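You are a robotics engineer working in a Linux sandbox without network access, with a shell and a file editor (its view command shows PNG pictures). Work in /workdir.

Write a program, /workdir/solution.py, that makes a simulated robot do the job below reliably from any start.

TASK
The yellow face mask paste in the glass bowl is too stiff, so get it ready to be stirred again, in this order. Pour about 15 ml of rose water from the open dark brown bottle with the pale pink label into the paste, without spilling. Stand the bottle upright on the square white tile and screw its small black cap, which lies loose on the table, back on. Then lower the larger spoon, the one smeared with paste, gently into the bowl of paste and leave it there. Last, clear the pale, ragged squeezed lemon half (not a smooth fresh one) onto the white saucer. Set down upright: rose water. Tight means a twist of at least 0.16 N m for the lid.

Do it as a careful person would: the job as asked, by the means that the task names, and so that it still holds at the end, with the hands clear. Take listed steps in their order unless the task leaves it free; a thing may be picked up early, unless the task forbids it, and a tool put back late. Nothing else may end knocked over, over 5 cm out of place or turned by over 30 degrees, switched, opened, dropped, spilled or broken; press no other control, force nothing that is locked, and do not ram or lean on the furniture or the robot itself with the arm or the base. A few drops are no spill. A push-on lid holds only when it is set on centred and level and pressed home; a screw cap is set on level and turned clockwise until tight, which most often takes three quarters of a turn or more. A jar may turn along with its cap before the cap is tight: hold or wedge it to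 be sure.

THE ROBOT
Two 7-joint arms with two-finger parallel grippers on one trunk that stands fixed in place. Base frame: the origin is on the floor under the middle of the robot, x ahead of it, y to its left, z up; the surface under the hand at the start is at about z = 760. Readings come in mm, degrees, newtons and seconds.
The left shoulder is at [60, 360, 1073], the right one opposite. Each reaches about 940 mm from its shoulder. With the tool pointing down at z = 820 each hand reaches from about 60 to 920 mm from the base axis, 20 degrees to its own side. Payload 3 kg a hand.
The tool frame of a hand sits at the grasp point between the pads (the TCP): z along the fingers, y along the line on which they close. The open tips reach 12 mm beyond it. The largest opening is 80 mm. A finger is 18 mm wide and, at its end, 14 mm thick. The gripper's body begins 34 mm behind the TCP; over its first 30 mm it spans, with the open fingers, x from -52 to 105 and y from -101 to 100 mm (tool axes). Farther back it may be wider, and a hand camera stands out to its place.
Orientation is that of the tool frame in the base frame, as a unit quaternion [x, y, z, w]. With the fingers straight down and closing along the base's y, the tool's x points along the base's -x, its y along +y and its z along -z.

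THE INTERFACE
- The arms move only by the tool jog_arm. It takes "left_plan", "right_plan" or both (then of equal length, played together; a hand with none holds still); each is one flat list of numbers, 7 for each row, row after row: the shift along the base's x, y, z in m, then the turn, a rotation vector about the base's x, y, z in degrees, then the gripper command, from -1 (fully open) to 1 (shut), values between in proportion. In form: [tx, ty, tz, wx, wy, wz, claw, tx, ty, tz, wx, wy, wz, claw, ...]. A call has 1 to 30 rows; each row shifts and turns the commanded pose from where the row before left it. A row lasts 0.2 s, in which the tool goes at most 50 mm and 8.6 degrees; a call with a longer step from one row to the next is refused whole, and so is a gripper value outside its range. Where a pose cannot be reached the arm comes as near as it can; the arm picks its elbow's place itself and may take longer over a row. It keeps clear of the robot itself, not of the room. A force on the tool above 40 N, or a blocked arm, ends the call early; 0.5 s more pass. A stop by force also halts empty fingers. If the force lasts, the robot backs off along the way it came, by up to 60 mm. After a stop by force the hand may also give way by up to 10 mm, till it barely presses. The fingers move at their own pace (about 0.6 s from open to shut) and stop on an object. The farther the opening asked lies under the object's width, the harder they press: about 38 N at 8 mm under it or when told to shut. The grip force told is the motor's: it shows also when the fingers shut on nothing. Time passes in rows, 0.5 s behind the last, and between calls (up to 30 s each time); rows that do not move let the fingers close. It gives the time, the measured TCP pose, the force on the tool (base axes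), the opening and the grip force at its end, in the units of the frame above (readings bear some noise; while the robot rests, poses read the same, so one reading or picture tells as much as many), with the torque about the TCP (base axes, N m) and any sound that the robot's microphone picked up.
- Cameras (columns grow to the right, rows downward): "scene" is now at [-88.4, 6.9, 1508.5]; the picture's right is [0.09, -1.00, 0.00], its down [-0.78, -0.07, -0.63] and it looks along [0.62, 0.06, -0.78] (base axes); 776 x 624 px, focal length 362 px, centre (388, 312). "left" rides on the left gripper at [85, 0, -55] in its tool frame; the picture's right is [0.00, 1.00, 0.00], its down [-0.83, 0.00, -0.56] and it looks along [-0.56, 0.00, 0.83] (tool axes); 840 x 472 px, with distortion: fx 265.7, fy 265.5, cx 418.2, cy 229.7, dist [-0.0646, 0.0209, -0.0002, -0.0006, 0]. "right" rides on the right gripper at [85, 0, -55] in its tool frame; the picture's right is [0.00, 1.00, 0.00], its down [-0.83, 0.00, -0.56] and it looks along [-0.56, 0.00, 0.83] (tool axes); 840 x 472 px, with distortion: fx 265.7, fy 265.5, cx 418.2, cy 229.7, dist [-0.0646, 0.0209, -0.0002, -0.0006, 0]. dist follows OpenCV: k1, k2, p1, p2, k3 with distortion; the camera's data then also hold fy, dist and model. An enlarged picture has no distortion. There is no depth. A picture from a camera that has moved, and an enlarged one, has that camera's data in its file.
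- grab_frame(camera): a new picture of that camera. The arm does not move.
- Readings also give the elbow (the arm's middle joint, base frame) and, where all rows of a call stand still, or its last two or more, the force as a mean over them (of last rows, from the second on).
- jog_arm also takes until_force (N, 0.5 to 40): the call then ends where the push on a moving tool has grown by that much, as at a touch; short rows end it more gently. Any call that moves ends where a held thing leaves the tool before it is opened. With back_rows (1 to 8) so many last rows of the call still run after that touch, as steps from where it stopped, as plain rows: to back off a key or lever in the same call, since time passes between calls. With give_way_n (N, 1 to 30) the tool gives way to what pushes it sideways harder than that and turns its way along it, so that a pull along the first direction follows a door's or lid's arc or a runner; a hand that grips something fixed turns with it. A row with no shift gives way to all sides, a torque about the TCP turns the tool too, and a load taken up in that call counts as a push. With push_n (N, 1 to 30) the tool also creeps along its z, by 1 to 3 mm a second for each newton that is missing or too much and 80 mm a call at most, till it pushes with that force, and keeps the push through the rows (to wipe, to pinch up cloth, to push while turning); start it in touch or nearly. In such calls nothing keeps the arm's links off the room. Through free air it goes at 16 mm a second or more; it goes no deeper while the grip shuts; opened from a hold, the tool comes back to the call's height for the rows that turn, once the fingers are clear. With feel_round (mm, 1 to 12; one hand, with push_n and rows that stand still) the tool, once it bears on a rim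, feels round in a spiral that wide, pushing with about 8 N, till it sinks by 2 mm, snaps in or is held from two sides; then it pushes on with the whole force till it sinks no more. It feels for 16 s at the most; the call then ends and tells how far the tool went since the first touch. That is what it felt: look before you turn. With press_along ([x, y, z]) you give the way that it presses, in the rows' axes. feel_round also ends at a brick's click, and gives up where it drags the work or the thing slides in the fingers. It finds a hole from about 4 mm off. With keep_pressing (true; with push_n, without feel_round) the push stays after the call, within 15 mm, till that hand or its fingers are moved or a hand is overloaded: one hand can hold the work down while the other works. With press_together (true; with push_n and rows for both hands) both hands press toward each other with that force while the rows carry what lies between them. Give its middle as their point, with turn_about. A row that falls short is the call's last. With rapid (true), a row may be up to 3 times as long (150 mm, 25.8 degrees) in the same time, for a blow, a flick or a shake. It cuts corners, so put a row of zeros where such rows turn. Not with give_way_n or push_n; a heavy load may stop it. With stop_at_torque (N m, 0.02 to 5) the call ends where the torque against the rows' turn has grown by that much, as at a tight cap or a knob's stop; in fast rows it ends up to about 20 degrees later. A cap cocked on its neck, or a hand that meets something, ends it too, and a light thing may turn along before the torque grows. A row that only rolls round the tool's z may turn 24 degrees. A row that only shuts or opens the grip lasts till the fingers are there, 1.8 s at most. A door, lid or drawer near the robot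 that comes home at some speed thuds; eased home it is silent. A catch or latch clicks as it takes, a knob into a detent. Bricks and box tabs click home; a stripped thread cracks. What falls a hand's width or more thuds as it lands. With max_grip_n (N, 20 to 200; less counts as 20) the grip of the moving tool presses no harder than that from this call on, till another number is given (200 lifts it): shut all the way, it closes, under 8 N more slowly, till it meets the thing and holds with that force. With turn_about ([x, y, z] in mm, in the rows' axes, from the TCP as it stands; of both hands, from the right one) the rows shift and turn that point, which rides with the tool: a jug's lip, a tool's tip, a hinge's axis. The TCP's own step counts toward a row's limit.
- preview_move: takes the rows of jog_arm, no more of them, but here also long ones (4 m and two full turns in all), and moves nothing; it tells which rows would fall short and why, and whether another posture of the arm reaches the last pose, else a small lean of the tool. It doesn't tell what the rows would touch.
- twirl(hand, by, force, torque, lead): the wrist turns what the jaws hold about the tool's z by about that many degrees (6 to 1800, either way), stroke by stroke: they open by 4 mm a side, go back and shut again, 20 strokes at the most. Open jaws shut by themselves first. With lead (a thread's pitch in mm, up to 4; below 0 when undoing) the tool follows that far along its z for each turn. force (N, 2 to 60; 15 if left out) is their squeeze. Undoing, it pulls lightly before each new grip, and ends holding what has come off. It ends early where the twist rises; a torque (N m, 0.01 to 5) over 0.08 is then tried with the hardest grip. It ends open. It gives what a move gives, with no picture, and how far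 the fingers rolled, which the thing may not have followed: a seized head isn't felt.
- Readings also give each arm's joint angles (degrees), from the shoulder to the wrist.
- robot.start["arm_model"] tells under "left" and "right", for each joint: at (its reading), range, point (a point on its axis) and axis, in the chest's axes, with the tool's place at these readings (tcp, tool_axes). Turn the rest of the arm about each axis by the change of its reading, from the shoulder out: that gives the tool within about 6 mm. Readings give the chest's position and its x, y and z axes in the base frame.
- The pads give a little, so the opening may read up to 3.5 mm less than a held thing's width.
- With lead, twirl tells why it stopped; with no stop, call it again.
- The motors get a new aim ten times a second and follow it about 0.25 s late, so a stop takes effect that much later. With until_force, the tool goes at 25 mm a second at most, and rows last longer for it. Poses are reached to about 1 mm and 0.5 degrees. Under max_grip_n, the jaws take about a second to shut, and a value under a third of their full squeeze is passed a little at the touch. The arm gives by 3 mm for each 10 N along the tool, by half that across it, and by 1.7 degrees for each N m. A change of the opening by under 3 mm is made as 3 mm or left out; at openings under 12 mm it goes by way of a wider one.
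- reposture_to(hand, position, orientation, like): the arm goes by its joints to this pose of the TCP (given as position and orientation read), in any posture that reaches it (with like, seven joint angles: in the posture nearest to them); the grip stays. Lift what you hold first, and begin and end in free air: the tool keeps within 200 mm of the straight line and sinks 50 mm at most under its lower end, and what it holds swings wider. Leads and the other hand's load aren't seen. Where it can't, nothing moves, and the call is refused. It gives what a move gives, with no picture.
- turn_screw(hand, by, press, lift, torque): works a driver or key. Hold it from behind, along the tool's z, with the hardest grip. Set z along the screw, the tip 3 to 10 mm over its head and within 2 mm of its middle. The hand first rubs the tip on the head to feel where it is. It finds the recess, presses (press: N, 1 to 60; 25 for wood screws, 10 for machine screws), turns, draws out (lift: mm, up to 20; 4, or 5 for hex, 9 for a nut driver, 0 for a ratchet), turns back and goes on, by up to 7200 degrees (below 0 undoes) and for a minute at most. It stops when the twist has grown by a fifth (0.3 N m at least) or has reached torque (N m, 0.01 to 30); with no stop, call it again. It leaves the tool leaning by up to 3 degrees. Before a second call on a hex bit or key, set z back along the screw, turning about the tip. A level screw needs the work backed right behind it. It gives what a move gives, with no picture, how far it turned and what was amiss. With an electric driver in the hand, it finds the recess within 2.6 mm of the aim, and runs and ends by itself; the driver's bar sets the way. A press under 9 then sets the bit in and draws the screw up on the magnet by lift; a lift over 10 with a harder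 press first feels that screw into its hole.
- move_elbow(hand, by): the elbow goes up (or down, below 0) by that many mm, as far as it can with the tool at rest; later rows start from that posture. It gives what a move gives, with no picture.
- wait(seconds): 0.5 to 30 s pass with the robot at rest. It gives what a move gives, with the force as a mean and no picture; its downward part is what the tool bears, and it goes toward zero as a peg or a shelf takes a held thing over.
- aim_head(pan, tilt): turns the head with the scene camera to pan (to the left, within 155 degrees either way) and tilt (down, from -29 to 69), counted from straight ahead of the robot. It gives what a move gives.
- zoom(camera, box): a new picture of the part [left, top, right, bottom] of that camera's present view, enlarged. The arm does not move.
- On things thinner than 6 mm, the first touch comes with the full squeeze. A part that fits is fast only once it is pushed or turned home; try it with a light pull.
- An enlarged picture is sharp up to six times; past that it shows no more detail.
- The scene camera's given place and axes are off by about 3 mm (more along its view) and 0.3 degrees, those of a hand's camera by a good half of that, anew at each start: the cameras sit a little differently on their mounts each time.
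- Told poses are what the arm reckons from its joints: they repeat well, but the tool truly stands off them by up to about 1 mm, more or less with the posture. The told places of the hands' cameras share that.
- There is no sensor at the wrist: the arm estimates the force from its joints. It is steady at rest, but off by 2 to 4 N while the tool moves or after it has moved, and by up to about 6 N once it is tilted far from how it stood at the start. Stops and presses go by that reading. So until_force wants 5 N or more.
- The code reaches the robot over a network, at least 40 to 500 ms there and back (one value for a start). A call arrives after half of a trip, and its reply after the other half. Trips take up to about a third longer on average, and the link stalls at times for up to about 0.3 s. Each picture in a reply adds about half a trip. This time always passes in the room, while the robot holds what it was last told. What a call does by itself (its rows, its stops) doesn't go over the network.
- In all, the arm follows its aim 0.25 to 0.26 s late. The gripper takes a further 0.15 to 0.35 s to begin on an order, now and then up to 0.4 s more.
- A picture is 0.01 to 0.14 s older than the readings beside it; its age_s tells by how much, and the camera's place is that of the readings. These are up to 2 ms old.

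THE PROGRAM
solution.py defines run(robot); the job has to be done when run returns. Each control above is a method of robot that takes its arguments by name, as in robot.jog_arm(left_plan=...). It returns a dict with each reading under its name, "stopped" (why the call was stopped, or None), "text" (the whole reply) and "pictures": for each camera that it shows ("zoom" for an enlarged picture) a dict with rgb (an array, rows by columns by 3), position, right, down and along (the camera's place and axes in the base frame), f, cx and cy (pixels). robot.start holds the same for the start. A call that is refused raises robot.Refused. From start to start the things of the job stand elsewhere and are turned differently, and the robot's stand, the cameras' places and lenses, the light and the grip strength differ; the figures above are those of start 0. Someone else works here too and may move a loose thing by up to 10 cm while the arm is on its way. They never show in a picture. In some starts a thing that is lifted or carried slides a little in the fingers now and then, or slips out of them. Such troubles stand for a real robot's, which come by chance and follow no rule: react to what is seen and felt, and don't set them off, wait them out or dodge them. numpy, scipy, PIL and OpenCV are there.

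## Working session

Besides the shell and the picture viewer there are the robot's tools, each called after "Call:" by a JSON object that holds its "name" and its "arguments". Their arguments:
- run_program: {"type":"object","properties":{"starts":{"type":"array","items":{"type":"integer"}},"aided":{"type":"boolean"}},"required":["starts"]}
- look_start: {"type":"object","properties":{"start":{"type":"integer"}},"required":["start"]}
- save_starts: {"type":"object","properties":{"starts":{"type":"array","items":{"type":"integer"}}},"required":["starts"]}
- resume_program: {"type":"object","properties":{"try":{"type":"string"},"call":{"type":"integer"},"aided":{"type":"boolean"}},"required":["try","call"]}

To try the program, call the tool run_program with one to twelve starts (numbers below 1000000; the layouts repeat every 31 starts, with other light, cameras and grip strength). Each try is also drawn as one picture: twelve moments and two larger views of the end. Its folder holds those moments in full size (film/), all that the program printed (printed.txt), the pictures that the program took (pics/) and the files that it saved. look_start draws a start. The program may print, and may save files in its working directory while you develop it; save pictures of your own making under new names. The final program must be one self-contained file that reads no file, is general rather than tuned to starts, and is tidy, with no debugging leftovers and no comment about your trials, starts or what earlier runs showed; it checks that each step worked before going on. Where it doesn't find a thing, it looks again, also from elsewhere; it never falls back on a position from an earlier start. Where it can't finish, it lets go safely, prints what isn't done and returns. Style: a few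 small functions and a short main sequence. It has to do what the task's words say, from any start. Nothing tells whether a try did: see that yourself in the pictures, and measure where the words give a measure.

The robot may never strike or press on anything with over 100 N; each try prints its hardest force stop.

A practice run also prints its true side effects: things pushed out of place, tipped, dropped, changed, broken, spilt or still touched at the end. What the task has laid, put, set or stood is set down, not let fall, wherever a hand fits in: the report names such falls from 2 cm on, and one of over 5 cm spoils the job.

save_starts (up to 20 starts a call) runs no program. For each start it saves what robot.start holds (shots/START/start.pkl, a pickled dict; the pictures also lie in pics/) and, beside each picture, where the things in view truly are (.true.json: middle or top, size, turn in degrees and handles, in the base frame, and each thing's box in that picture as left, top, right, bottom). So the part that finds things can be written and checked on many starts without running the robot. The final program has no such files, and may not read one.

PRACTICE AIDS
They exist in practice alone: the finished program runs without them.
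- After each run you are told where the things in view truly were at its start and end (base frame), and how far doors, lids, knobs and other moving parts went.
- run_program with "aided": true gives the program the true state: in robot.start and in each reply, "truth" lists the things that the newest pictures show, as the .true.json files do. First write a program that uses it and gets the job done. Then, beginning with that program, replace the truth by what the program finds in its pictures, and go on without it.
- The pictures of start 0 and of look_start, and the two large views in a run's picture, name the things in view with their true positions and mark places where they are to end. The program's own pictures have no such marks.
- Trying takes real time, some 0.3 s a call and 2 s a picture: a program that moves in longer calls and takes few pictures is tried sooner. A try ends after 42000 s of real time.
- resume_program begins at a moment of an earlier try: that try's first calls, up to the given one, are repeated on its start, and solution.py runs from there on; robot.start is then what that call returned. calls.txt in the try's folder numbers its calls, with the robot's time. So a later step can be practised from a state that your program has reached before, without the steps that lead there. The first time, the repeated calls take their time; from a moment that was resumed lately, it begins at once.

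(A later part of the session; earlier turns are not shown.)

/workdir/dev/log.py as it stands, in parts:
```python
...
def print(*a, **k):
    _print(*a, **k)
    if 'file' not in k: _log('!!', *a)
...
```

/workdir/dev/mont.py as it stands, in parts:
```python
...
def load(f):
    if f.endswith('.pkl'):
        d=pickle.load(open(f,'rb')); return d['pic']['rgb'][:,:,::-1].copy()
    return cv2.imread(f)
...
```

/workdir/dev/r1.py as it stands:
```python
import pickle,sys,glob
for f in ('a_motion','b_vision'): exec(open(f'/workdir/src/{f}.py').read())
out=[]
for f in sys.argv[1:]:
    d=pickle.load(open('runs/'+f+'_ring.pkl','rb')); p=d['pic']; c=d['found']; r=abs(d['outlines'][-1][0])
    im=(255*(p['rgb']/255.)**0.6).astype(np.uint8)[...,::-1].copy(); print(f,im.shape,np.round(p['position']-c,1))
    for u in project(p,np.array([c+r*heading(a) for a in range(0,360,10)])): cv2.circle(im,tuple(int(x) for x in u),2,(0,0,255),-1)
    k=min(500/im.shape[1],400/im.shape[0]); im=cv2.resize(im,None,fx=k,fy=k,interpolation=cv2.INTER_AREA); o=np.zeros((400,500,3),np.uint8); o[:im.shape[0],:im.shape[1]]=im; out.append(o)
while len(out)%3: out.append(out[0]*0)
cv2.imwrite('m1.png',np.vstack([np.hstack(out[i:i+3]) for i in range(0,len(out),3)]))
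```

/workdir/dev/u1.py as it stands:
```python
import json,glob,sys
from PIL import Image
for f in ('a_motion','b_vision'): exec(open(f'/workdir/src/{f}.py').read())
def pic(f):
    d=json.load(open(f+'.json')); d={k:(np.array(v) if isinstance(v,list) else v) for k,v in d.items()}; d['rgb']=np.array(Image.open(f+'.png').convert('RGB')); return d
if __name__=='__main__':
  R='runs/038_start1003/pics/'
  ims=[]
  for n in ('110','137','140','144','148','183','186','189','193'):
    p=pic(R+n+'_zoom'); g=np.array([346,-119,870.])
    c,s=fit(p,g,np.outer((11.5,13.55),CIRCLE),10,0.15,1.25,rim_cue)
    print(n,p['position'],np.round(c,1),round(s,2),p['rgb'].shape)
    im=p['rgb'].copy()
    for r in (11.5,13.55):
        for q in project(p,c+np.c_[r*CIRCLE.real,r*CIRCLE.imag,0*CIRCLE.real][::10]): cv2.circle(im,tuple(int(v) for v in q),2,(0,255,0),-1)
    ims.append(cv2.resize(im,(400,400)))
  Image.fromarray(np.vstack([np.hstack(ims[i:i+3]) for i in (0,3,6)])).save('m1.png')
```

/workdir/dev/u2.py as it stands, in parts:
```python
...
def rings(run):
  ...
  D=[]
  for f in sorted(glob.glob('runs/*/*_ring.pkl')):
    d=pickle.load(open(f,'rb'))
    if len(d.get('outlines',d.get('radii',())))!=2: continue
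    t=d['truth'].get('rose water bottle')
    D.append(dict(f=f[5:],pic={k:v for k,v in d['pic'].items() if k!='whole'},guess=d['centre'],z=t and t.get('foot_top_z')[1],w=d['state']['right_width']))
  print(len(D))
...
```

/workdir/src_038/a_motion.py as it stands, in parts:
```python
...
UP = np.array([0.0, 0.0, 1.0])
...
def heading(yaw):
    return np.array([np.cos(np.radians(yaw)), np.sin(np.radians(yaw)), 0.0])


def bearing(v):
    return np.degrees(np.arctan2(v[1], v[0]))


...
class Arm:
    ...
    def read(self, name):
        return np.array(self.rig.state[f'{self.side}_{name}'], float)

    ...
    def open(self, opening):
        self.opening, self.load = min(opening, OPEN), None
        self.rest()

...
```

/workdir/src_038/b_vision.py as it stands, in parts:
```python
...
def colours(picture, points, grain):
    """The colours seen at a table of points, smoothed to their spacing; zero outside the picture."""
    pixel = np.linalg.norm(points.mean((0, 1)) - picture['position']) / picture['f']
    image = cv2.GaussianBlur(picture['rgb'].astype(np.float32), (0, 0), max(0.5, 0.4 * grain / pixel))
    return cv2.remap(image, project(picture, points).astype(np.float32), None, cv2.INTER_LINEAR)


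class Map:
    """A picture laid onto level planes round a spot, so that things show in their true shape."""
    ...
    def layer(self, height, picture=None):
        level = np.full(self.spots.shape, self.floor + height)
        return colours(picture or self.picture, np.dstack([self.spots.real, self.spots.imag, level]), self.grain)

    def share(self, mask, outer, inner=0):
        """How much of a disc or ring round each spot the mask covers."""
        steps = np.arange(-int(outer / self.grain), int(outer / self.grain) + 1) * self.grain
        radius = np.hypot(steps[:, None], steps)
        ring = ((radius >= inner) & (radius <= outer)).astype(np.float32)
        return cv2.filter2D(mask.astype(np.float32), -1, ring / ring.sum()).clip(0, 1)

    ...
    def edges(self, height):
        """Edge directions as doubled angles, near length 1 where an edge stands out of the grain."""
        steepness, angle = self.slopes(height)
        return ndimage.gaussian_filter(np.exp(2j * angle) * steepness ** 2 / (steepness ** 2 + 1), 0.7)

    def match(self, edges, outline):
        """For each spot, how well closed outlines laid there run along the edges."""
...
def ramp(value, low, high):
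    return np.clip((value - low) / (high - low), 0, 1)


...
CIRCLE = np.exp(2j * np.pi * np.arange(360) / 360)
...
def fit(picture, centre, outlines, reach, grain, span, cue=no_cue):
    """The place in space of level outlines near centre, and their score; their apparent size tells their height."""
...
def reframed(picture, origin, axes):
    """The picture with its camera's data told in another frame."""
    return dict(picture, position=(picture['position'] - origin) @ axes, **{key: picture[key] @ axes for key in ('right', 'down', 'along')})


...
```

```bash
cd /workdir && cat > dev/u4.py <<'E'
exec(open('dev/u2.py').read().split("if __name__=='__main__':\n  D")[0])
ims=[]
for run in sorted(glob.glob('runs/038*')):
    R_=list(rings(run)); f0=R_[1][1]['f']; R_=[r for r in R_ if abs(r[1]['f']/f0-1)<0.02]
    for f,p,g,pos,R in (R_[1],R_[11]):
        c,s=fit(p,g,np.outer((11.5,13.55),CIRCLE),10,0.15,1.25,rim_cue)
        q=reframed(p,c,np.eye(3)); depths=np.arange(-3,50,0.2)
        rays=np.array([heading(bearing(-q['position'])+a) for a in range(-120,121)])
        w=colours(q,11.5*rays[:,None]-depths[:,None]*UP,0.1).transpose(1,0,2)
        pr=np.log(w[:,70:170].mean((1,2))+8); g_=np.gradient(ndimage.gaussian_filter(pr,1))
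        pk=[i for i in range(1,len(g_)-1) if abs(g_[i])>0.02 and abs(g_[i])>=abs(g_[i-1]) and abs(g_[i])>abs(g_[i+1])]
        print(f[5:],[(round(depths[i],1).item(),round(g_[i].item(),2)) for i in pk])
        ims.append((255*(w/255)**0.6).astype(np.uint8))
Image.fromarray(np.vstack([np.hstack(ims[i:i+5]) for i in (0,5,10,15)])).save('m1.png')
E
python dev/u4.py
```

```text
038_start1000/pics/041_zoom [(-2.4, -0.08), (0.0, -0.25), (19.0, 0.05), (20.2, -0.19), (23.0, 0.14), (24.8, 0.12)]
038_start1000/pics/110_zoom [(-2.8, -0.03), (-1.8, 0.07), (-0.4, -0.07), (0.4, 0.02), (2.6, 0.03), (4.2, 0.03), (18.6, 0.03), (19.8, -0.21), (24.0, -0.06), (25.4, -0.07), (27.2, -0.04), (32.8, 0.11)]
038_start1001/pics/041_zoom [(-2.4, -0.04), (0.0, -0.21), (2.0, 0.02), (19.4, 0.02), (20.6, -0.25), (34.0, 0.1), (36.0, 0.1)]
038_start1001/pics/112_zoom [(-2.6, -0.07), (-1.8, 0.04), (-0.2, -0.15), (1.6, 0.02), (3.2, 0.05), (19.2, 0.04), (20.4, -0.13), (25.2, -0.13), (42.6, 0.09), (44.8, 0.08)]
038_start1002/pics/038_zoom [(-2.6, 0.07), (0.0, -0.3), (20.4, -0.25), (27.0, 0.14), (29.0, 0.11)]
038_start1002/pics/108_zoom [(-2.4, -0.12), (-1.6, 0.02), (-0.2, -0.18), (3.0, -0.08), (6.6, 0.03), (10.4, 0.05), (11.4, 0.05), (19.4, 0.07), (20.8, -0.09), (27.8, -0.12), (39.6, 0.1), (41.8, 0.1)]
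038_start1003/pics/040_zoom [(-2.6, -0.15), (-0.4, -0.09), (1.4, 0.03), (4.0, 0.02), (18.8, 0.03), (20.4, -0.17), (22.4, -0.03), (25.8, 0.1)]
038_start1003/pics/110_zoom [(0.0, -0.29), (5.0, 0.11), (8.6, 0.05), (19.6, 0.06), (21.0, -0.08), (28.2, -0.13), (37.4, 0.1), (38.6, 0.09)]
038_start1004/pics/071_zoom [(-2.2, -0.03), (0.0, -0.21), (2.8, 0.04), (4.0, 0.04), (19.2, 0.05), (20.6, -0.08), (25.2, -0.08), (28.4, 0.11)]
038_start1004/pics/139_zoom [(0.0, -0.17), (2.2, -0.06), (5.2, 0.09), (9.6, 0.07), (19.4, 0.06), (20.8, -0.08), (27.2, -0.13), (38.4, 0.09), (40.0, 0.1)]
038_start1005/pics/038_zoom [(-2.4, -0.04), (0.0, -0.2), (2.0, 0.03), (19.2, 0.03), (20.4, -0.13), (25.2, -0.09), (31.2, 0.09), (33.2, 0.1)]
038_start1005/pics/106_zoom [(-2.8, -0.07), (-1.8, 0.06), (-0.6, -0.05), (1.0, -0.05), (2.6, 0.04), (4.0, -0.02), (5.0, 0.02), (6.6, 0.03), (8.0, 0.04), (19.2, 0.05), (20.4, -0.1), (25.6, -0.14), (42.6, 0.08), (44.4, 0.09)]
038_start1006/pics/041_zoom [(-2.4, -0.07), (0.0, -0.21), (5.8, 0.02), (19.2, 0.04), (20.4, -0.22), (24.2, -0.04), (33.8, 0.1), (35.8, 0.1)]
038_start1006/pics/111_zoom [(-2.4, 0.03), (-0.8, -0.05), (0.2, -0.06), (1.6, -0.08), (3.4, 0.1), (19.8, -0.18), (23.6, -0.09), (25.6, -0.04), (42.2, 0.08), (44.4, 0.08)]
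038_start1007/pics/039_zoom [(-2.4, -0.09), (0.0, -0.33), (19.4, 0.05), (20.4, -0.13), (33.0, 0.13), (35.2, 0.11)]
038_start1007/pics/110_zoom [(-2.4, -0.17), (0.0, -0.19), (0.8, 0.11), (2.8, 0.06), (5.0, 0.04), (19.4, 0.04), (20.4, -0.16), (23.2, -0.03), (26.4, -0.14), (44.0, 0.1), (46.4, 0.09)]
038_start1015/pics/039_zoom [(-2.2, -0.02), (0.0, -0.25), (1.2, 0.03), (2.2, 0.03), (3.4, 0.03), (5.6, 0.02), (19.4, 0.05), (20.6, -0.15), (25.4, -0.08), (28.8, 0.13), (30.8, 0.11)]
038_start1015/pics/108_zoom [(-2.6, -0.06), (-1.4, 0.04), (-0.2, -0.15), (5.2, 0.05), (7.4, 0.04), (19.2, 0.03), (20.4, -0.2), (25.4, -0.11), (38.2, 0.11), (40.0, 0.09)]
038_start1020/pics/038_zoom [(-2.2, -0.05), (0.0, -0.2), (1.6, 0.03), (2.6, 0.03), (3.2, 0.02), (19.0, 0.04), (20.2, -0.2), (23.8, -0.06), (24.8, -0.05), (33.2, 0.12), (35.2, 0.11)]
038_start1020/pics/109_zoom [(-2.2, -0.05), (-1.2, 0.03), (0.0, -0.34), (1.2, 0.1), (3.8, 0.02), (5.2, 0.03), (6.8, 0.04), (8.0, 0.03), (20.4, -0.2), (25.0, -0.1), (42.8, 0.09), (44.8, 0.09)]
```

View /workdir/m1.png

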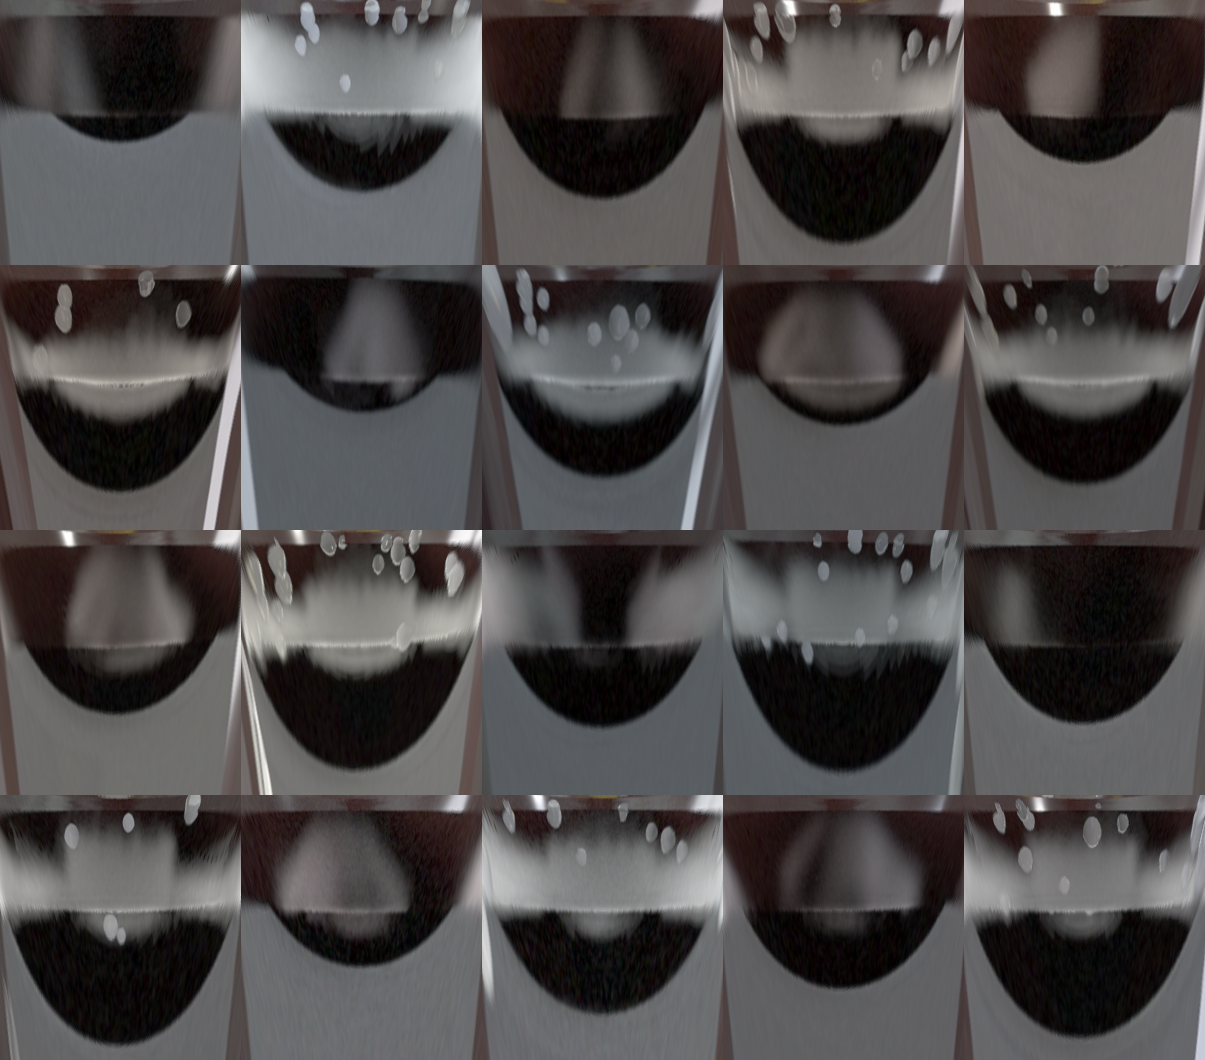

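```bash
cd /workdir && cat > dev/u5.py <<'E'
exec(open('dev/u2.py').read().split("if __name__=='__main__':\n  D")[0])
cv2.setNumThreads(1)
def data():
    for run in sorted(glob.glob('runs/038*')):
        R_=list(rings(run)); f0=R_[1][1]['f']
        for f,p,g,pos,R in R_:
            if abs(p['f']/f0-1)<0.02: yield f[5:],p,g,(g[2]+0.5 if g[2]>873 else 863.9 if int(f[-8:-5])<80 else 871.0)
    for f in sorted(glob.glob('runs/*/*_ring.pkl'))[::-1]:
        d=pickle.load(open(f,'rb'))
        if len(d.get('outlines',()))==2: yield f[5:],d['pic'],d['centre'],d['truth']['rose water bottle']['foot_top_z'][1]+1
if __name__=='__main__':
  out=[]; k=int(sys.argv[1])
  for n,(f,p,g,z) in enumerate(data()):
    if n%2!=k: continue
    outl=np.outer((11.5,13.55),CIRCLE); view=Map(p,g,10+1.25*13.55+1.5,0.15); edges=view.edges(0); near=np.abs(view.spots-complex(*g[:2]))<10
    red, green, _ = np.moveaxis(cv2.GaussianBlur(view.layer(0), (0, 0), 2), -1, 0)
    glass = ramp((red - green) / (red + green + 10), 0.02, 0.08)
    S=np.geomspace(0.8,1.25,41); m=view.spots.shape[0]//2; sl=slice(m-67,m+68)
    E=np.array([(near*view.match(edges,s*outl))[sl,sl] for s in S])
    C=np.array([(view.share(glass,13.3*s,11.7*s)-view.share(glass,17*s,14.5*s))[sl,sl] for s in S])
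    T=E*ramp(C,-0.3,0.5)
    idx=np.argwhere((T==ndimage.maximum_filter(T,(5,9,9)))&(T>0.4*T.max())); idx=sorted(map(tuple,idx),key=lambda i:-T[i])[:10]; cs=[]
    far=-np.exp(1j*(np.angle(complex(*p['position'][:2])-view.spots.mean())+0.9*CIRCLE.real))
    for i in idx:
        s=S[i[0]]; sp=view.spots[sl,sl][i[1:]]; c=p['position']+(np.array([sp.real,sp.imag,g[2]])-p['position'])/s
        th=[view.match(view.edges(-h*s),11.5*s*far)[sl,sl][i[1:]] for h in (20.3,)]
        M=view.match(view.edges(-20.3*s),11.5*s*far); th.append(ndimage.maximum_filter(M,5)[sl,sl][i[1:]])
        cs.append((c[2]-z,s,E[i],C[i],*th))
    out.append((f,np.array(cs)))
    if len(out)%20==0: pickle.dump(out,open('/tmp/c%d.pkl'%k,'wb'))
  pickle.dump(out,open('/tmp/c%d.pkl'%k,'wb'))
E
export OMP_NUM_THREADS=1 OPENBLAS_NUM_THREADS=1; time (python dev/u5.py 0 & python dev/u5.py 1; wait)
```

```text
Still running in the background as job /tmp/bash_jobs.1000/0cbe4525e775 (pid 9824).
```

```bash
cd /workdir && cat > dev/u6.py <<'E'
import pickle,numpy as np
np.set_printoptions(precision=2,suppress=True,linewidth=200)
D=sum((pickle.load(open('/tmp/c%d.pkl'%k,'rb')) for k in (0,1)),[]); print(len(D))
ramp=lambda v,a,b:np.clip((v-a)/(b-a),0,1)
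V={'now':lambda c:c[:,2]*ramp(c[:,3],-0.3,0.5),
 'thr.5':lambda c:c[:,2]*ramp(c[:,3],-0.3,0.5)*ramp(c[:,4],-0.7,0.7),
 'thr.3':lambda c:c[:,2]*ramp(c[:,3],-0.3,0.5)*ramp(c[:,4],-0.3,0.7),
 'thr.7':lambda c:c[:,2]*ramp(c[:,3],-0.3,0.5)*ramp(c[:,4],-1.5,0.7),
 'thrmax':lambda c:c[:,2]*ramp(c[:,3],-0.3,0.5)*ramp(c[:,5],-0.7,0.8),
 'col':lambda c:c[:,2]*ramp(c[:,3],-0.3,0.9),
 'col+thr':lambda c:c[:,2]*ramp(c[:,3],-0.3,0.9)*ramp(c[:,4],-0.7,0.7),
}
for k,v in V.items():
    R=[]
    for f,c in D:
        s=v(c); g=np.abs(c[:,0])<2.2
        R.append((s[~g].max(initial=0)/s[g].max(initial=1e-3),s[g].max(initial=0),f))
    R.sort(reverse=True); r=np.array([x[0] for x in R])
    print(k,'>1:',(r>1).sum(),'>.9',(r>.9).sum(),'>.8',(r>.8).sum(),'>.7',(r>.7).sum(),'low',np.sort([x[1] for x in R])[:14]); print('   ',[('%.2f'%min(a,9),f.replace('start','').replace('_ring.pkl','').replace('/pics','').replace('_zoom','')) for a,b,f in R[:12]])
for f,c in D:
    if '1003' in f and f[-8:-5] in('144','193','189'): print(f);print(c[:4])
E
python dev/u6.py
```

```text
740Traceback (most recent call last):
  File "/workdir/dev/u6.py", line 16, in <module>
    s=v(c); g=np.abs(c[:,0])<2.2
  File "/workdir/dev/u6.py", line 5, in <lambda>
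    V={'now':lambda c:c[:,2]*ramp(c[:,3],-0.3,0.5),
                      ~^^^^^
IndexError: too many indices for array: array is 1-dimensional, but 2 were indexed
```

```bash
cd /workdir; cat /tmp/bash_jobs.1000/0cbe4525e775/rc /tmp/bash_jobs.1000/0cbe4525e775/stderr; sed -i 's/\[\]); print(len(D))/[]); print(len(D),[f for f,c in D if not len(c)]); D=[d for d in D if len(d[1])]/' dev/u6.py && python dev/u6.py
```

```text
0

real	11m11.588s
user	22m2.371s
sys	0m1.245s
857 ['026_start90/037_ring.pkl']
now >1: 13 >.9 17 >.8 41 >.7 210 low [0.   0.   0.22 0.23 0.27 0.3  0.33 0.33 0.34 0.34 0.34 0.36 0.36 0.38]
    [('9.00', '029_85/040'), ('9.00', '035_146/159'), ('2.24', '026_85/062'), ('2.13', '022_32/112'), ('1.93', '022_32/078'), ('1.86', '022_32/044'), ('1.85', '035_146/155'), ('1.84', '022_32/163'), ('1.78', '022_32/165'), ('1.77', '022_32/061'), ('1.72', '022_32/129'), ('1.03', '038_1003/193')]
thr.5 >1: 17 >.9 19 >.8 35 >.7 116 low [0.   0.   0.1  0.12 0.16 0.16 0.16 0.19 0.21 0.23 0.26 0.27 0.27 0.3 ]
    [('9.00', '029_85/040'), ('9.00', '035_146/159'), ('3.53', '022_32/112'), ('2.85', '022_32/061'), ('2.80', '026_85/062'), ('2.53', '022_32/044'), ('2.21', '022_32/165'), ('2.20', '022_32/078'), ('1.97', '022_32/129'), ('1.94', '022_32/163'), ('1.53', '035_146/155'), ('1.50', '026_85/118')]
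thr.3 >1: 17 >.9 20 >.8 39 >.7 114 low [0.   0.   0.04 0.08 0.09 0.11 0.12 0.15 0.16 0.2  0.22 0.23 0.25 0.27]
    [('9.00', '029_85/040'), ('9.00', '035_146/159'), ('5.97', '026_85/062'), ('4.78', '022_32/112'), ('3.77', '022_32/061'), ('2.95', '022_32/044'), ('2.45', '022_32/165'), ('2.37', '022_32/078'), ('2.28', '026_85/090'), ('2.18', '026_85/118'), ('2.09', '022_32/129'), ('1.97', '022_32/163')]
thr.7 >1: 14 >.9 18 >.8 37 >.7 125 low [0.   0.   0.15 0.16 0.2  0.23 0.24 0.25 0.26 0.27 0.28 0.3  0.3  0.31]
    [('9.00', '029_85/040'), ('9.00', '035_146/159'), ('2.85', '022_32/112'), ('2.36', '026_85/062'), ('2.33', '022_32/061'), ('2.23', '022_32/044'), ('2.09', '022_32/078'), ('2.04', '022_32/165'), ('1.91', '022_32/163'), ('1.87', '022_32/129'), ('1.69', '035_146/155'), ('1.03', '038_1003/193')]
thrmax >1: 16 >.9 17 >.8 37 >.7 134 low [0.   0.   0.12 0.17 0.17 0.18 0.19 0.19 0.23 0.25 0.27 0.27 0.29 0.3 ]
    [('9.00', '029_85/040'), ('9.00', '035_146/159'), ('3.02', '022_32/112'), ('2.62', '022_32/061'), ('2.51', '022_32/044'), ('2.03', '022_32/078'), ('2.00', '022_32/163'), ('1.98', '022_32/165'), ('1.93', '022_32/129'), ('1.63', '035_146/155'), ('1.56', '026_85/062'), ('1.38', '026_85/118')]
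col >1: 13 >.9 17 >.8 29 >.7 145 low [0.   0.   0.15 0.15 0.18 0.2  0.22 0.22 0.23 0.23 0.23 0.24 0.24 0.25]
    [('9.00', '029_85/040'), ('9.00', '035_146/159'), ('2.52', '022_32/112'), ('2.37', '022_32/044'), ('2.36', '022_32/163'), ('2.32', '022_32/165'), ('2.30', '022_32/078'), ('2.24', '026_85/062'), ('2.19', '022_32/061'), ('2.05', '022_32/129'), ('1.85', '035_146/155'), ('1.03', '038_1003/193')]
col+thr >1: 17 >.9 19 >.8 24 >.7 74 low [0.   0.   0.06 0.08 0.1  0.11 0.11 0.13 0.14 0.15 0.18 0.18 0.18 0.2 ]
    [('9.00', '029_85/040'), ('9.00', '035_146/159'), ('4.18', '022_32/112'), ('3.53', '022_32/061'), ('3.22', '022_32/044'), ('2.88', '022_32/165'), ('2.80', '026_85/062'), ('2.63', '022_32/078'), ('2.48', '022_32/163'), ('2.34', '022_32/129'), ('1.53', '035_146/155'), ('1.50', '026_85/118')]
038_start1003/pics/144_zoom
[[-3.97  0.92  0.59  0.45  0.78  0.83]
 [-0.14  1.    0.7   0.32  0.93  0.93]
 [ 2.91  1.07  0.45  0.14  0.11  0.2 ]
 [ 4.83  1.12  0.4   0.18  0.18  0.42]]
038_start1003/pics/189_zoom
[[ 0.26  1.2   0.72  0.24  0.95  0.97]
 [-2.95  1.11  0.6   0.31  0.31  0.39]
 [-6.93  1.01  0.64  0.15  0.23  0.82]
 [-0.63  1.17  0.41  0.26  0.32  0.37]]
038_start1003/pics/193_zoom
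[[-3.64  0.95  0.6   0.37  0.8   0.83]
 [ 0.1   1.02  0.7   0.26  0.93  0.94]
 [-8.3   0.86  0.62  0.16  0.42  0.83]
 [ 0.61  1.03  0.46  0.2   0.67  0.75]]
```

```bash
cd /workdir && cat > dev/u7.py <<'E'
import pickle,numpy as np,itertools
np.set_printoptions(precision=2,suppress=True,linewidth=200)
D=sum((pickle.load(open('/tmp/c%d.pkl'%k,'rb')) for k in (0,1)),[]); D=[d for d in D if len(d[1]) and not d[0].startswith('022_start32')]
ramp=lambda v,a,b:np.clip((v-a)/(b-a),0,1)
nm=lambda f:f.replace('start','').replace('_ring.pkl','').replace('/pics','').replace('_zoom','')
def ratio(c,s):
    g=np.abs(c[:,0])<2.2; return s[~g].max(initial=0)/s[g].max(initial=1e-3)
for f,c in sorted(D):
    a=ratio(c,c[:,2]); b=ratio(c,c[:,2]*ramp(c[:,3],-.3,.5))
    if a>0.92 or b>0.84: print(nm(f),'%.2f %.2f'%(min(a,9),min(b,9)),*c[:3,:5])
E
python dev/u7.py
```

```text
022_34/236 0.89 0.86 [0.44 1.02 0.62 0.57 0.55] [-3.31  0.95  0.55  0.47  0.36] [-1.67  0.98  0.53  0.49  0.71]
023_31/066 0.95 0.73 [-0.28  1.01  0.59  0.46  0.64] [-3.5   0.95  0.46  0.42  0.48] [-8.76  0.86  0.43  0.22  0.41]
026_85/062 1.81 2.24 [-2.47  0.95  0.51  0.5  -0.03] [-5.3   0.89  0.43  0.53 -0.11] [-7.68  0.86  0.4   0.46 -0.09]
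029_85/040 9.00 9.00 [7.26 0.8  0.49 0.32 0.29] [9.8  0.84 0.37 0.28 0.02] [7.26 0.8  0.35 0.21 0.24]
034_138/076 0.88 0.86 [-0.86  1.01  0.71  0.6   0.78] [-2.98  0.97  0.63  0.48  0.81] [-3.53  0.96  0.53  0.5   0.76]
034_138/095 0.94 0.74 [-0.56  1.01  0.53  0.49  0.64] [-3.78  0.95  0.42  0.43  0.76] [-0.56  1.01  0.39  0.34  0.56]
034_138/182 0.89 0.87 [-1.03  0.86  0.67  0.62  0.94] [-4.14  0.81  0.59  0.49  0.62] [4.14 0.95 0.52 0.35 0.02]
035_144/123 1.03 0.71 [-0.66  1.01  0.51  0.46  0.84] [-8.74  0.86  0.44  0.32  0.05] [-4.54  0.94  0.39  0.39  0.59]
035_146/155 1.53 1.85 [-9.79  0.85  0.44  0.45 -0.08] [1.1  1.05 0.29 0.32 0.05] [-13.06   0.8    0.26   0.26   0.03]
035_146/159 9.00 9.00 [-19.     0.82   0.46   0.15  -0.09] [-7.77  1.01  0.32  0.13  0.03] [-4.69  1.08  0.25  0.21 -0.18]
035_149/109 0.98 0.85 [1.47 0.8  0.43 0.51 0.09] [1.47 0.8  0.41 0.56 0.34] [ 6.69  0.87  0.37  0.53 -0.04]
035_149/167 0.87 0.85 [-0.35  1.01  0.59  0.67  0.78] [-2.57  0.97  0.5   0.53  0.78] [-4.3   0.94  0.45  0.46  0.57]
036_140/090 0.89 0.89 [0.02 1.01 0.65 0.79 0.95] [-3.12  0.95  0.58  0.54  0.45] [-2.05  0.97  0.54  0.58  0.72]
036_150/089 0.93 0.67 [-0.32  1.01  0.58  0.55  0.59] [-2.79  0.96  0.39  0.51  0.24] [-11.08   0.81   0.54   0.22  -0.  ]
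037_159/092 1.10 0.79 [-0.58  1.01  0.53  0.5   0.7 ] [-10.34   0.84   0.52   0.34   0.07] [-6.68  0.89  0.47  0.29  0.57]
037_159/122 0.90 0.84 [-0.49  1.    0.61  0.48  0.96] [-4.32  0.92  0.55  0.43  0.75] [-2.64  0.96  0.49  0.49  0.76]
037_161/088 0.97 0.63 [-0.4   1.    0.54  0.5   0.66] [-4.54  0.91  0.37  0.43  0.69] [-2.43  0.96  0.35  0.47  0.37]
038_1003/035 0.73 0.84 [-0.01  0.99  0.75  0.25  0.82] [-8.71  0.84  0.55  0.34  0.63] [-4.47  0.9   0.54  0.29  0.59]
038_1003/144 0.85 1.02 [-3.97  0.92  0.59  0.45  0.78] [-0.14  1.    0.7   0.32  0.93] [2.91 1.07 0.45 0.14 0.11]
038_1003/189 0.90 0.93 [0.26 1.2  0.72 0.24 0.95] [-2.95  1.11  0.6   0.31  0.31] [-6.93  1.01  0.64  0.15  0.23]
038_1003/193 0.89 1.03 [-3.64  0.95  0.6   0.37  0.8 ] [0.1  1.02 0.7  0.26 0.93] [-8.3   0.86  0.62  0.16  0.42]
038_1006/111 0.88 0.97 [-0.13  1.    0.65  0.27  0.85] [-3.46  0.94  0.55  0.36  0.59] [-8.25  0.86  0.57  0.15  0.25]
038_1006/144 0.87 0.96 [0.21 1.01 0.64 0.32 0.8 ] [-4.22  0.92  0.49  0.48  0.74] [-5.98  0.89  0.49  0.45  0.75]
038_1006/149 0.83 0.95 [-0.23  1.    0.62  0.34  0.87] [-4.13  0.92  0.51  0.43  0.67] [-1.32  0.98  0.48  0.2   0.24]
```

```bash
cd /workdir && cat > dev/u8.py <<'E'
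exec(open('dev/u7.py').read().split("for f,c in sorted")[0])
odd=('026_85/062','029_85/040','035_146/155','035_146/159','035_149/109')
N=[(f,c) for f,c in D if nm(f) not in odd]
print('low throat',[(nm(f),round(float(c[0,4]),2),round(float(c[0,0]),1)) for f,c in N if c[0,4]<0.35])
res=[]
for (a,b),(t,u),w in itertools.product([(-.3,.5),(-.7,.5),(-1,.5),(-2,.5),(-.3,.3),(-.1,.3),(-1,.8),(-2,.8),(-.5,.8),(-9,-8)],[(-9,-8),(-3,.9),(-1.5,.9),(-.7,.9)],(0,0.5,1,1.5)):
    r=np.array([ratio(c,c[:,2]*ramp(c[:,3],a,b)*ramp(c[:,4],t,u)*(1-w*np.minimum(np.abs(np.log(c[:,1])),0.08))) for f,c in N])
    res.append((np.sort(r)[-6:].mean(),r.max(),(r>.8).sum(),a,b,t,u,w,nm(N[r.argmax()][0])))
res.sort()
for x in res[:8]+[x for x in res if x[7]==0][:6]+[x for x in res if x[5]==-9][:6]+[x for x in res if x[5]==-9 and x[7]==0][:6]: print('%.3f %.3f'%x[:2],*x[2:])
E
python dev/u8.py; python dev/r1.py 026_start85/062 029_start85/040 035_start146/155 035_start146/159 035_start149/109 026_start85/118
```

```text
low throat [('038_1007/052', 0.28, 0.0), ('037_155/046', 0.22, -0.2), ('037_155/040', 0.17, -0.2), ('037_155/032', 0.31, -0.7), ('035_154/140', 0.28, 0.2), ('035_154/110', 0.3, 0.1), ('035_149/075', 0.34, -0.6), ('035_145/030', 0.14, -0.3), ('035_144/162', 0.11, -1.6), ('035_144/114', 0.25, 0.2), ('035_144/078', 0.34, -0.6), ('035_144/042', 0.27, 0.3), ('035_143/147', 0.18, -0.9), ('035_143/111', 0.28, -0.3), ('035_143/081', 0.11, -0.6), ('035_143/075', 0.26, -0.8), ('035_143/045', 0.24, -0.8), ('034_136/111', 0.16, -0.5), ('034_136/081', 0.17, -0.6), ('034_133/078', 0.35, -0.6), ('033_127/118', 0.28, -1.0), ('026_85/118', -0.09, -1.9), ('026_85/090', -0.09, -1.7), ('026_85/034', 0.17, -0.3), ('026_70/036', 0.12, -0.5), ('022_35/102', 0.27, -0.5), ('022_35/022', 0.27, -0.1), ('038_1007/048',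 0.25, 0.0), ('038_1007/056', 0.24, 0.0), ('037_155/096', 0.3, -0.6), ('037_155/043', 0.2, -0.1), ('037_155/037', 0.12, -0.1), ('037_155/028', 0.18, -0.3), ('035_154/179', 0.19, -0.8), ('035_154/143', 0.24, 0.6), ('035_144/111', 0.29, -0.1), ('035_144/081', 0.34, 0.1), ('035_143/144', 0.32, -0.3), ('035_143/134', 0.28, -0.3), ('035_143/114', 0.1, -0.9), ('035_143/108', 0.24, -0.4), ('035_143/078', 0.19, -0.8), ('035_143/068', 0.26, -0.5), ('035_143/048', 0.16, -1.1), ('035_143/042', 0.28, -0.8), ('035_143/031', 0.33, -0.4), ('035_141/078', 0.35, 0.8), ('034_136/114', 0.08, -0.5), ('034_136/078', 0.12, -0.8), ('034_133/111', 0.23, -0.6), ('034_133/045', 0.27, -0.2), ('033_127/085', 0.27, -0.5), ('026_86/034', 0.35, -0.2), ('026_85/104', -0.11, -1.7), ('026_85/076', -0.09, -2.2), ('023_32/030', 0.18, -1.7), ('022_35/147', 0.25, -0.4), ('022_35/107', 0.19, -0.2), ('022_35/067', 0.32, -0.5)]
0.850 0.928 7 -1 0.8 -9 -8 1.5 038_1003/189
0.856 0.904 11 -1 0.8 -9 -8 1 038_1003/193
0.856 0.911 7 -0.5 0.8 -3 0.9 1.5 038_1003/193
0.858 0.935 4 -1 0.8 -3 0.9 1.5 026_85/118
0.858 0.960 9 -2 0.8 -9 -8 1.5 038_1003/189
0.863 0.914 16 -0.1 0.3 -3 0.9 1.5 026_85/118
0.864 0.924 11 -2 0.8 -9 -8 1 038_1003/189
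0.866 0.928 14 -1 0.5 -9 -8 1.5 038_1003/189
0.894 0.952 30 -0.1 0.3 -3 0.9 0 026_85/118
0.897 0.940 27 -2 0.8 -9 -8 0 037_159/092
0.900 0.936 14 -1 0.8 -9 -8 0 038_1003/193
0.900 0.942 37 -2 0.5 -9 -8 0 037_159/092
0.904 0.936 29 -1 0.5 -9 -8 0 038_1003/193
0.909 0.981 11 -1 0.8 -3 0.9 0 026_85/104
0.850 0.928 7 -1 0.8 -9 -8 1.5 038_1003/189
0.856 0.904 11 -1 0.8 -9 -8 1 038_1003/193
0.858 0.960 9 -2 0.8 -9 -8 1.5 038_1003/189
0.864 0.924 11 -2 0.8 -9 -8 1 038_1003/189
0.866 0.928 14 -1 0.5 -9 -8 1.5 038_1003/189
0.869 0.910 14 -0.7 0.5 -9 -8 1.5 038_1003/193
0.897 0.940 27 -2 0.8 -9 -8 0 037_159/092
0.900 0.936 14 -1 0.8 -9 -8 0 038_1003/193
0.900 0.942 37 -2 0.5 -9 -8 0 037_159/092
0.904 0.936 29 -1 0.5 -9 -8 0 038_1003/193
0.917 0.981 46 -0.3 0.3 -9 -8 0 037_159/092
0.919 0.960 28 -0.7 0.5 -9 -8 0 038_1003/193
026_start85/062 (475, 840, 3) [ -7.7 -20.   49.2]
029_start85/040 (475, 840, 3) [-3.3 -9.  57.2]
035_start146/155 (475, 840, 3) [ 13.9 -18.8  53.4]
035_start146/159 (475, 840, 3) [ 16.6 -21.3  56.5]
035_start149/109 (475, 840, 3) [-11.8  12.1  60.3]
026_start85/118 (475, 840, 3) [ -7.3 -19.6  48.7]
```

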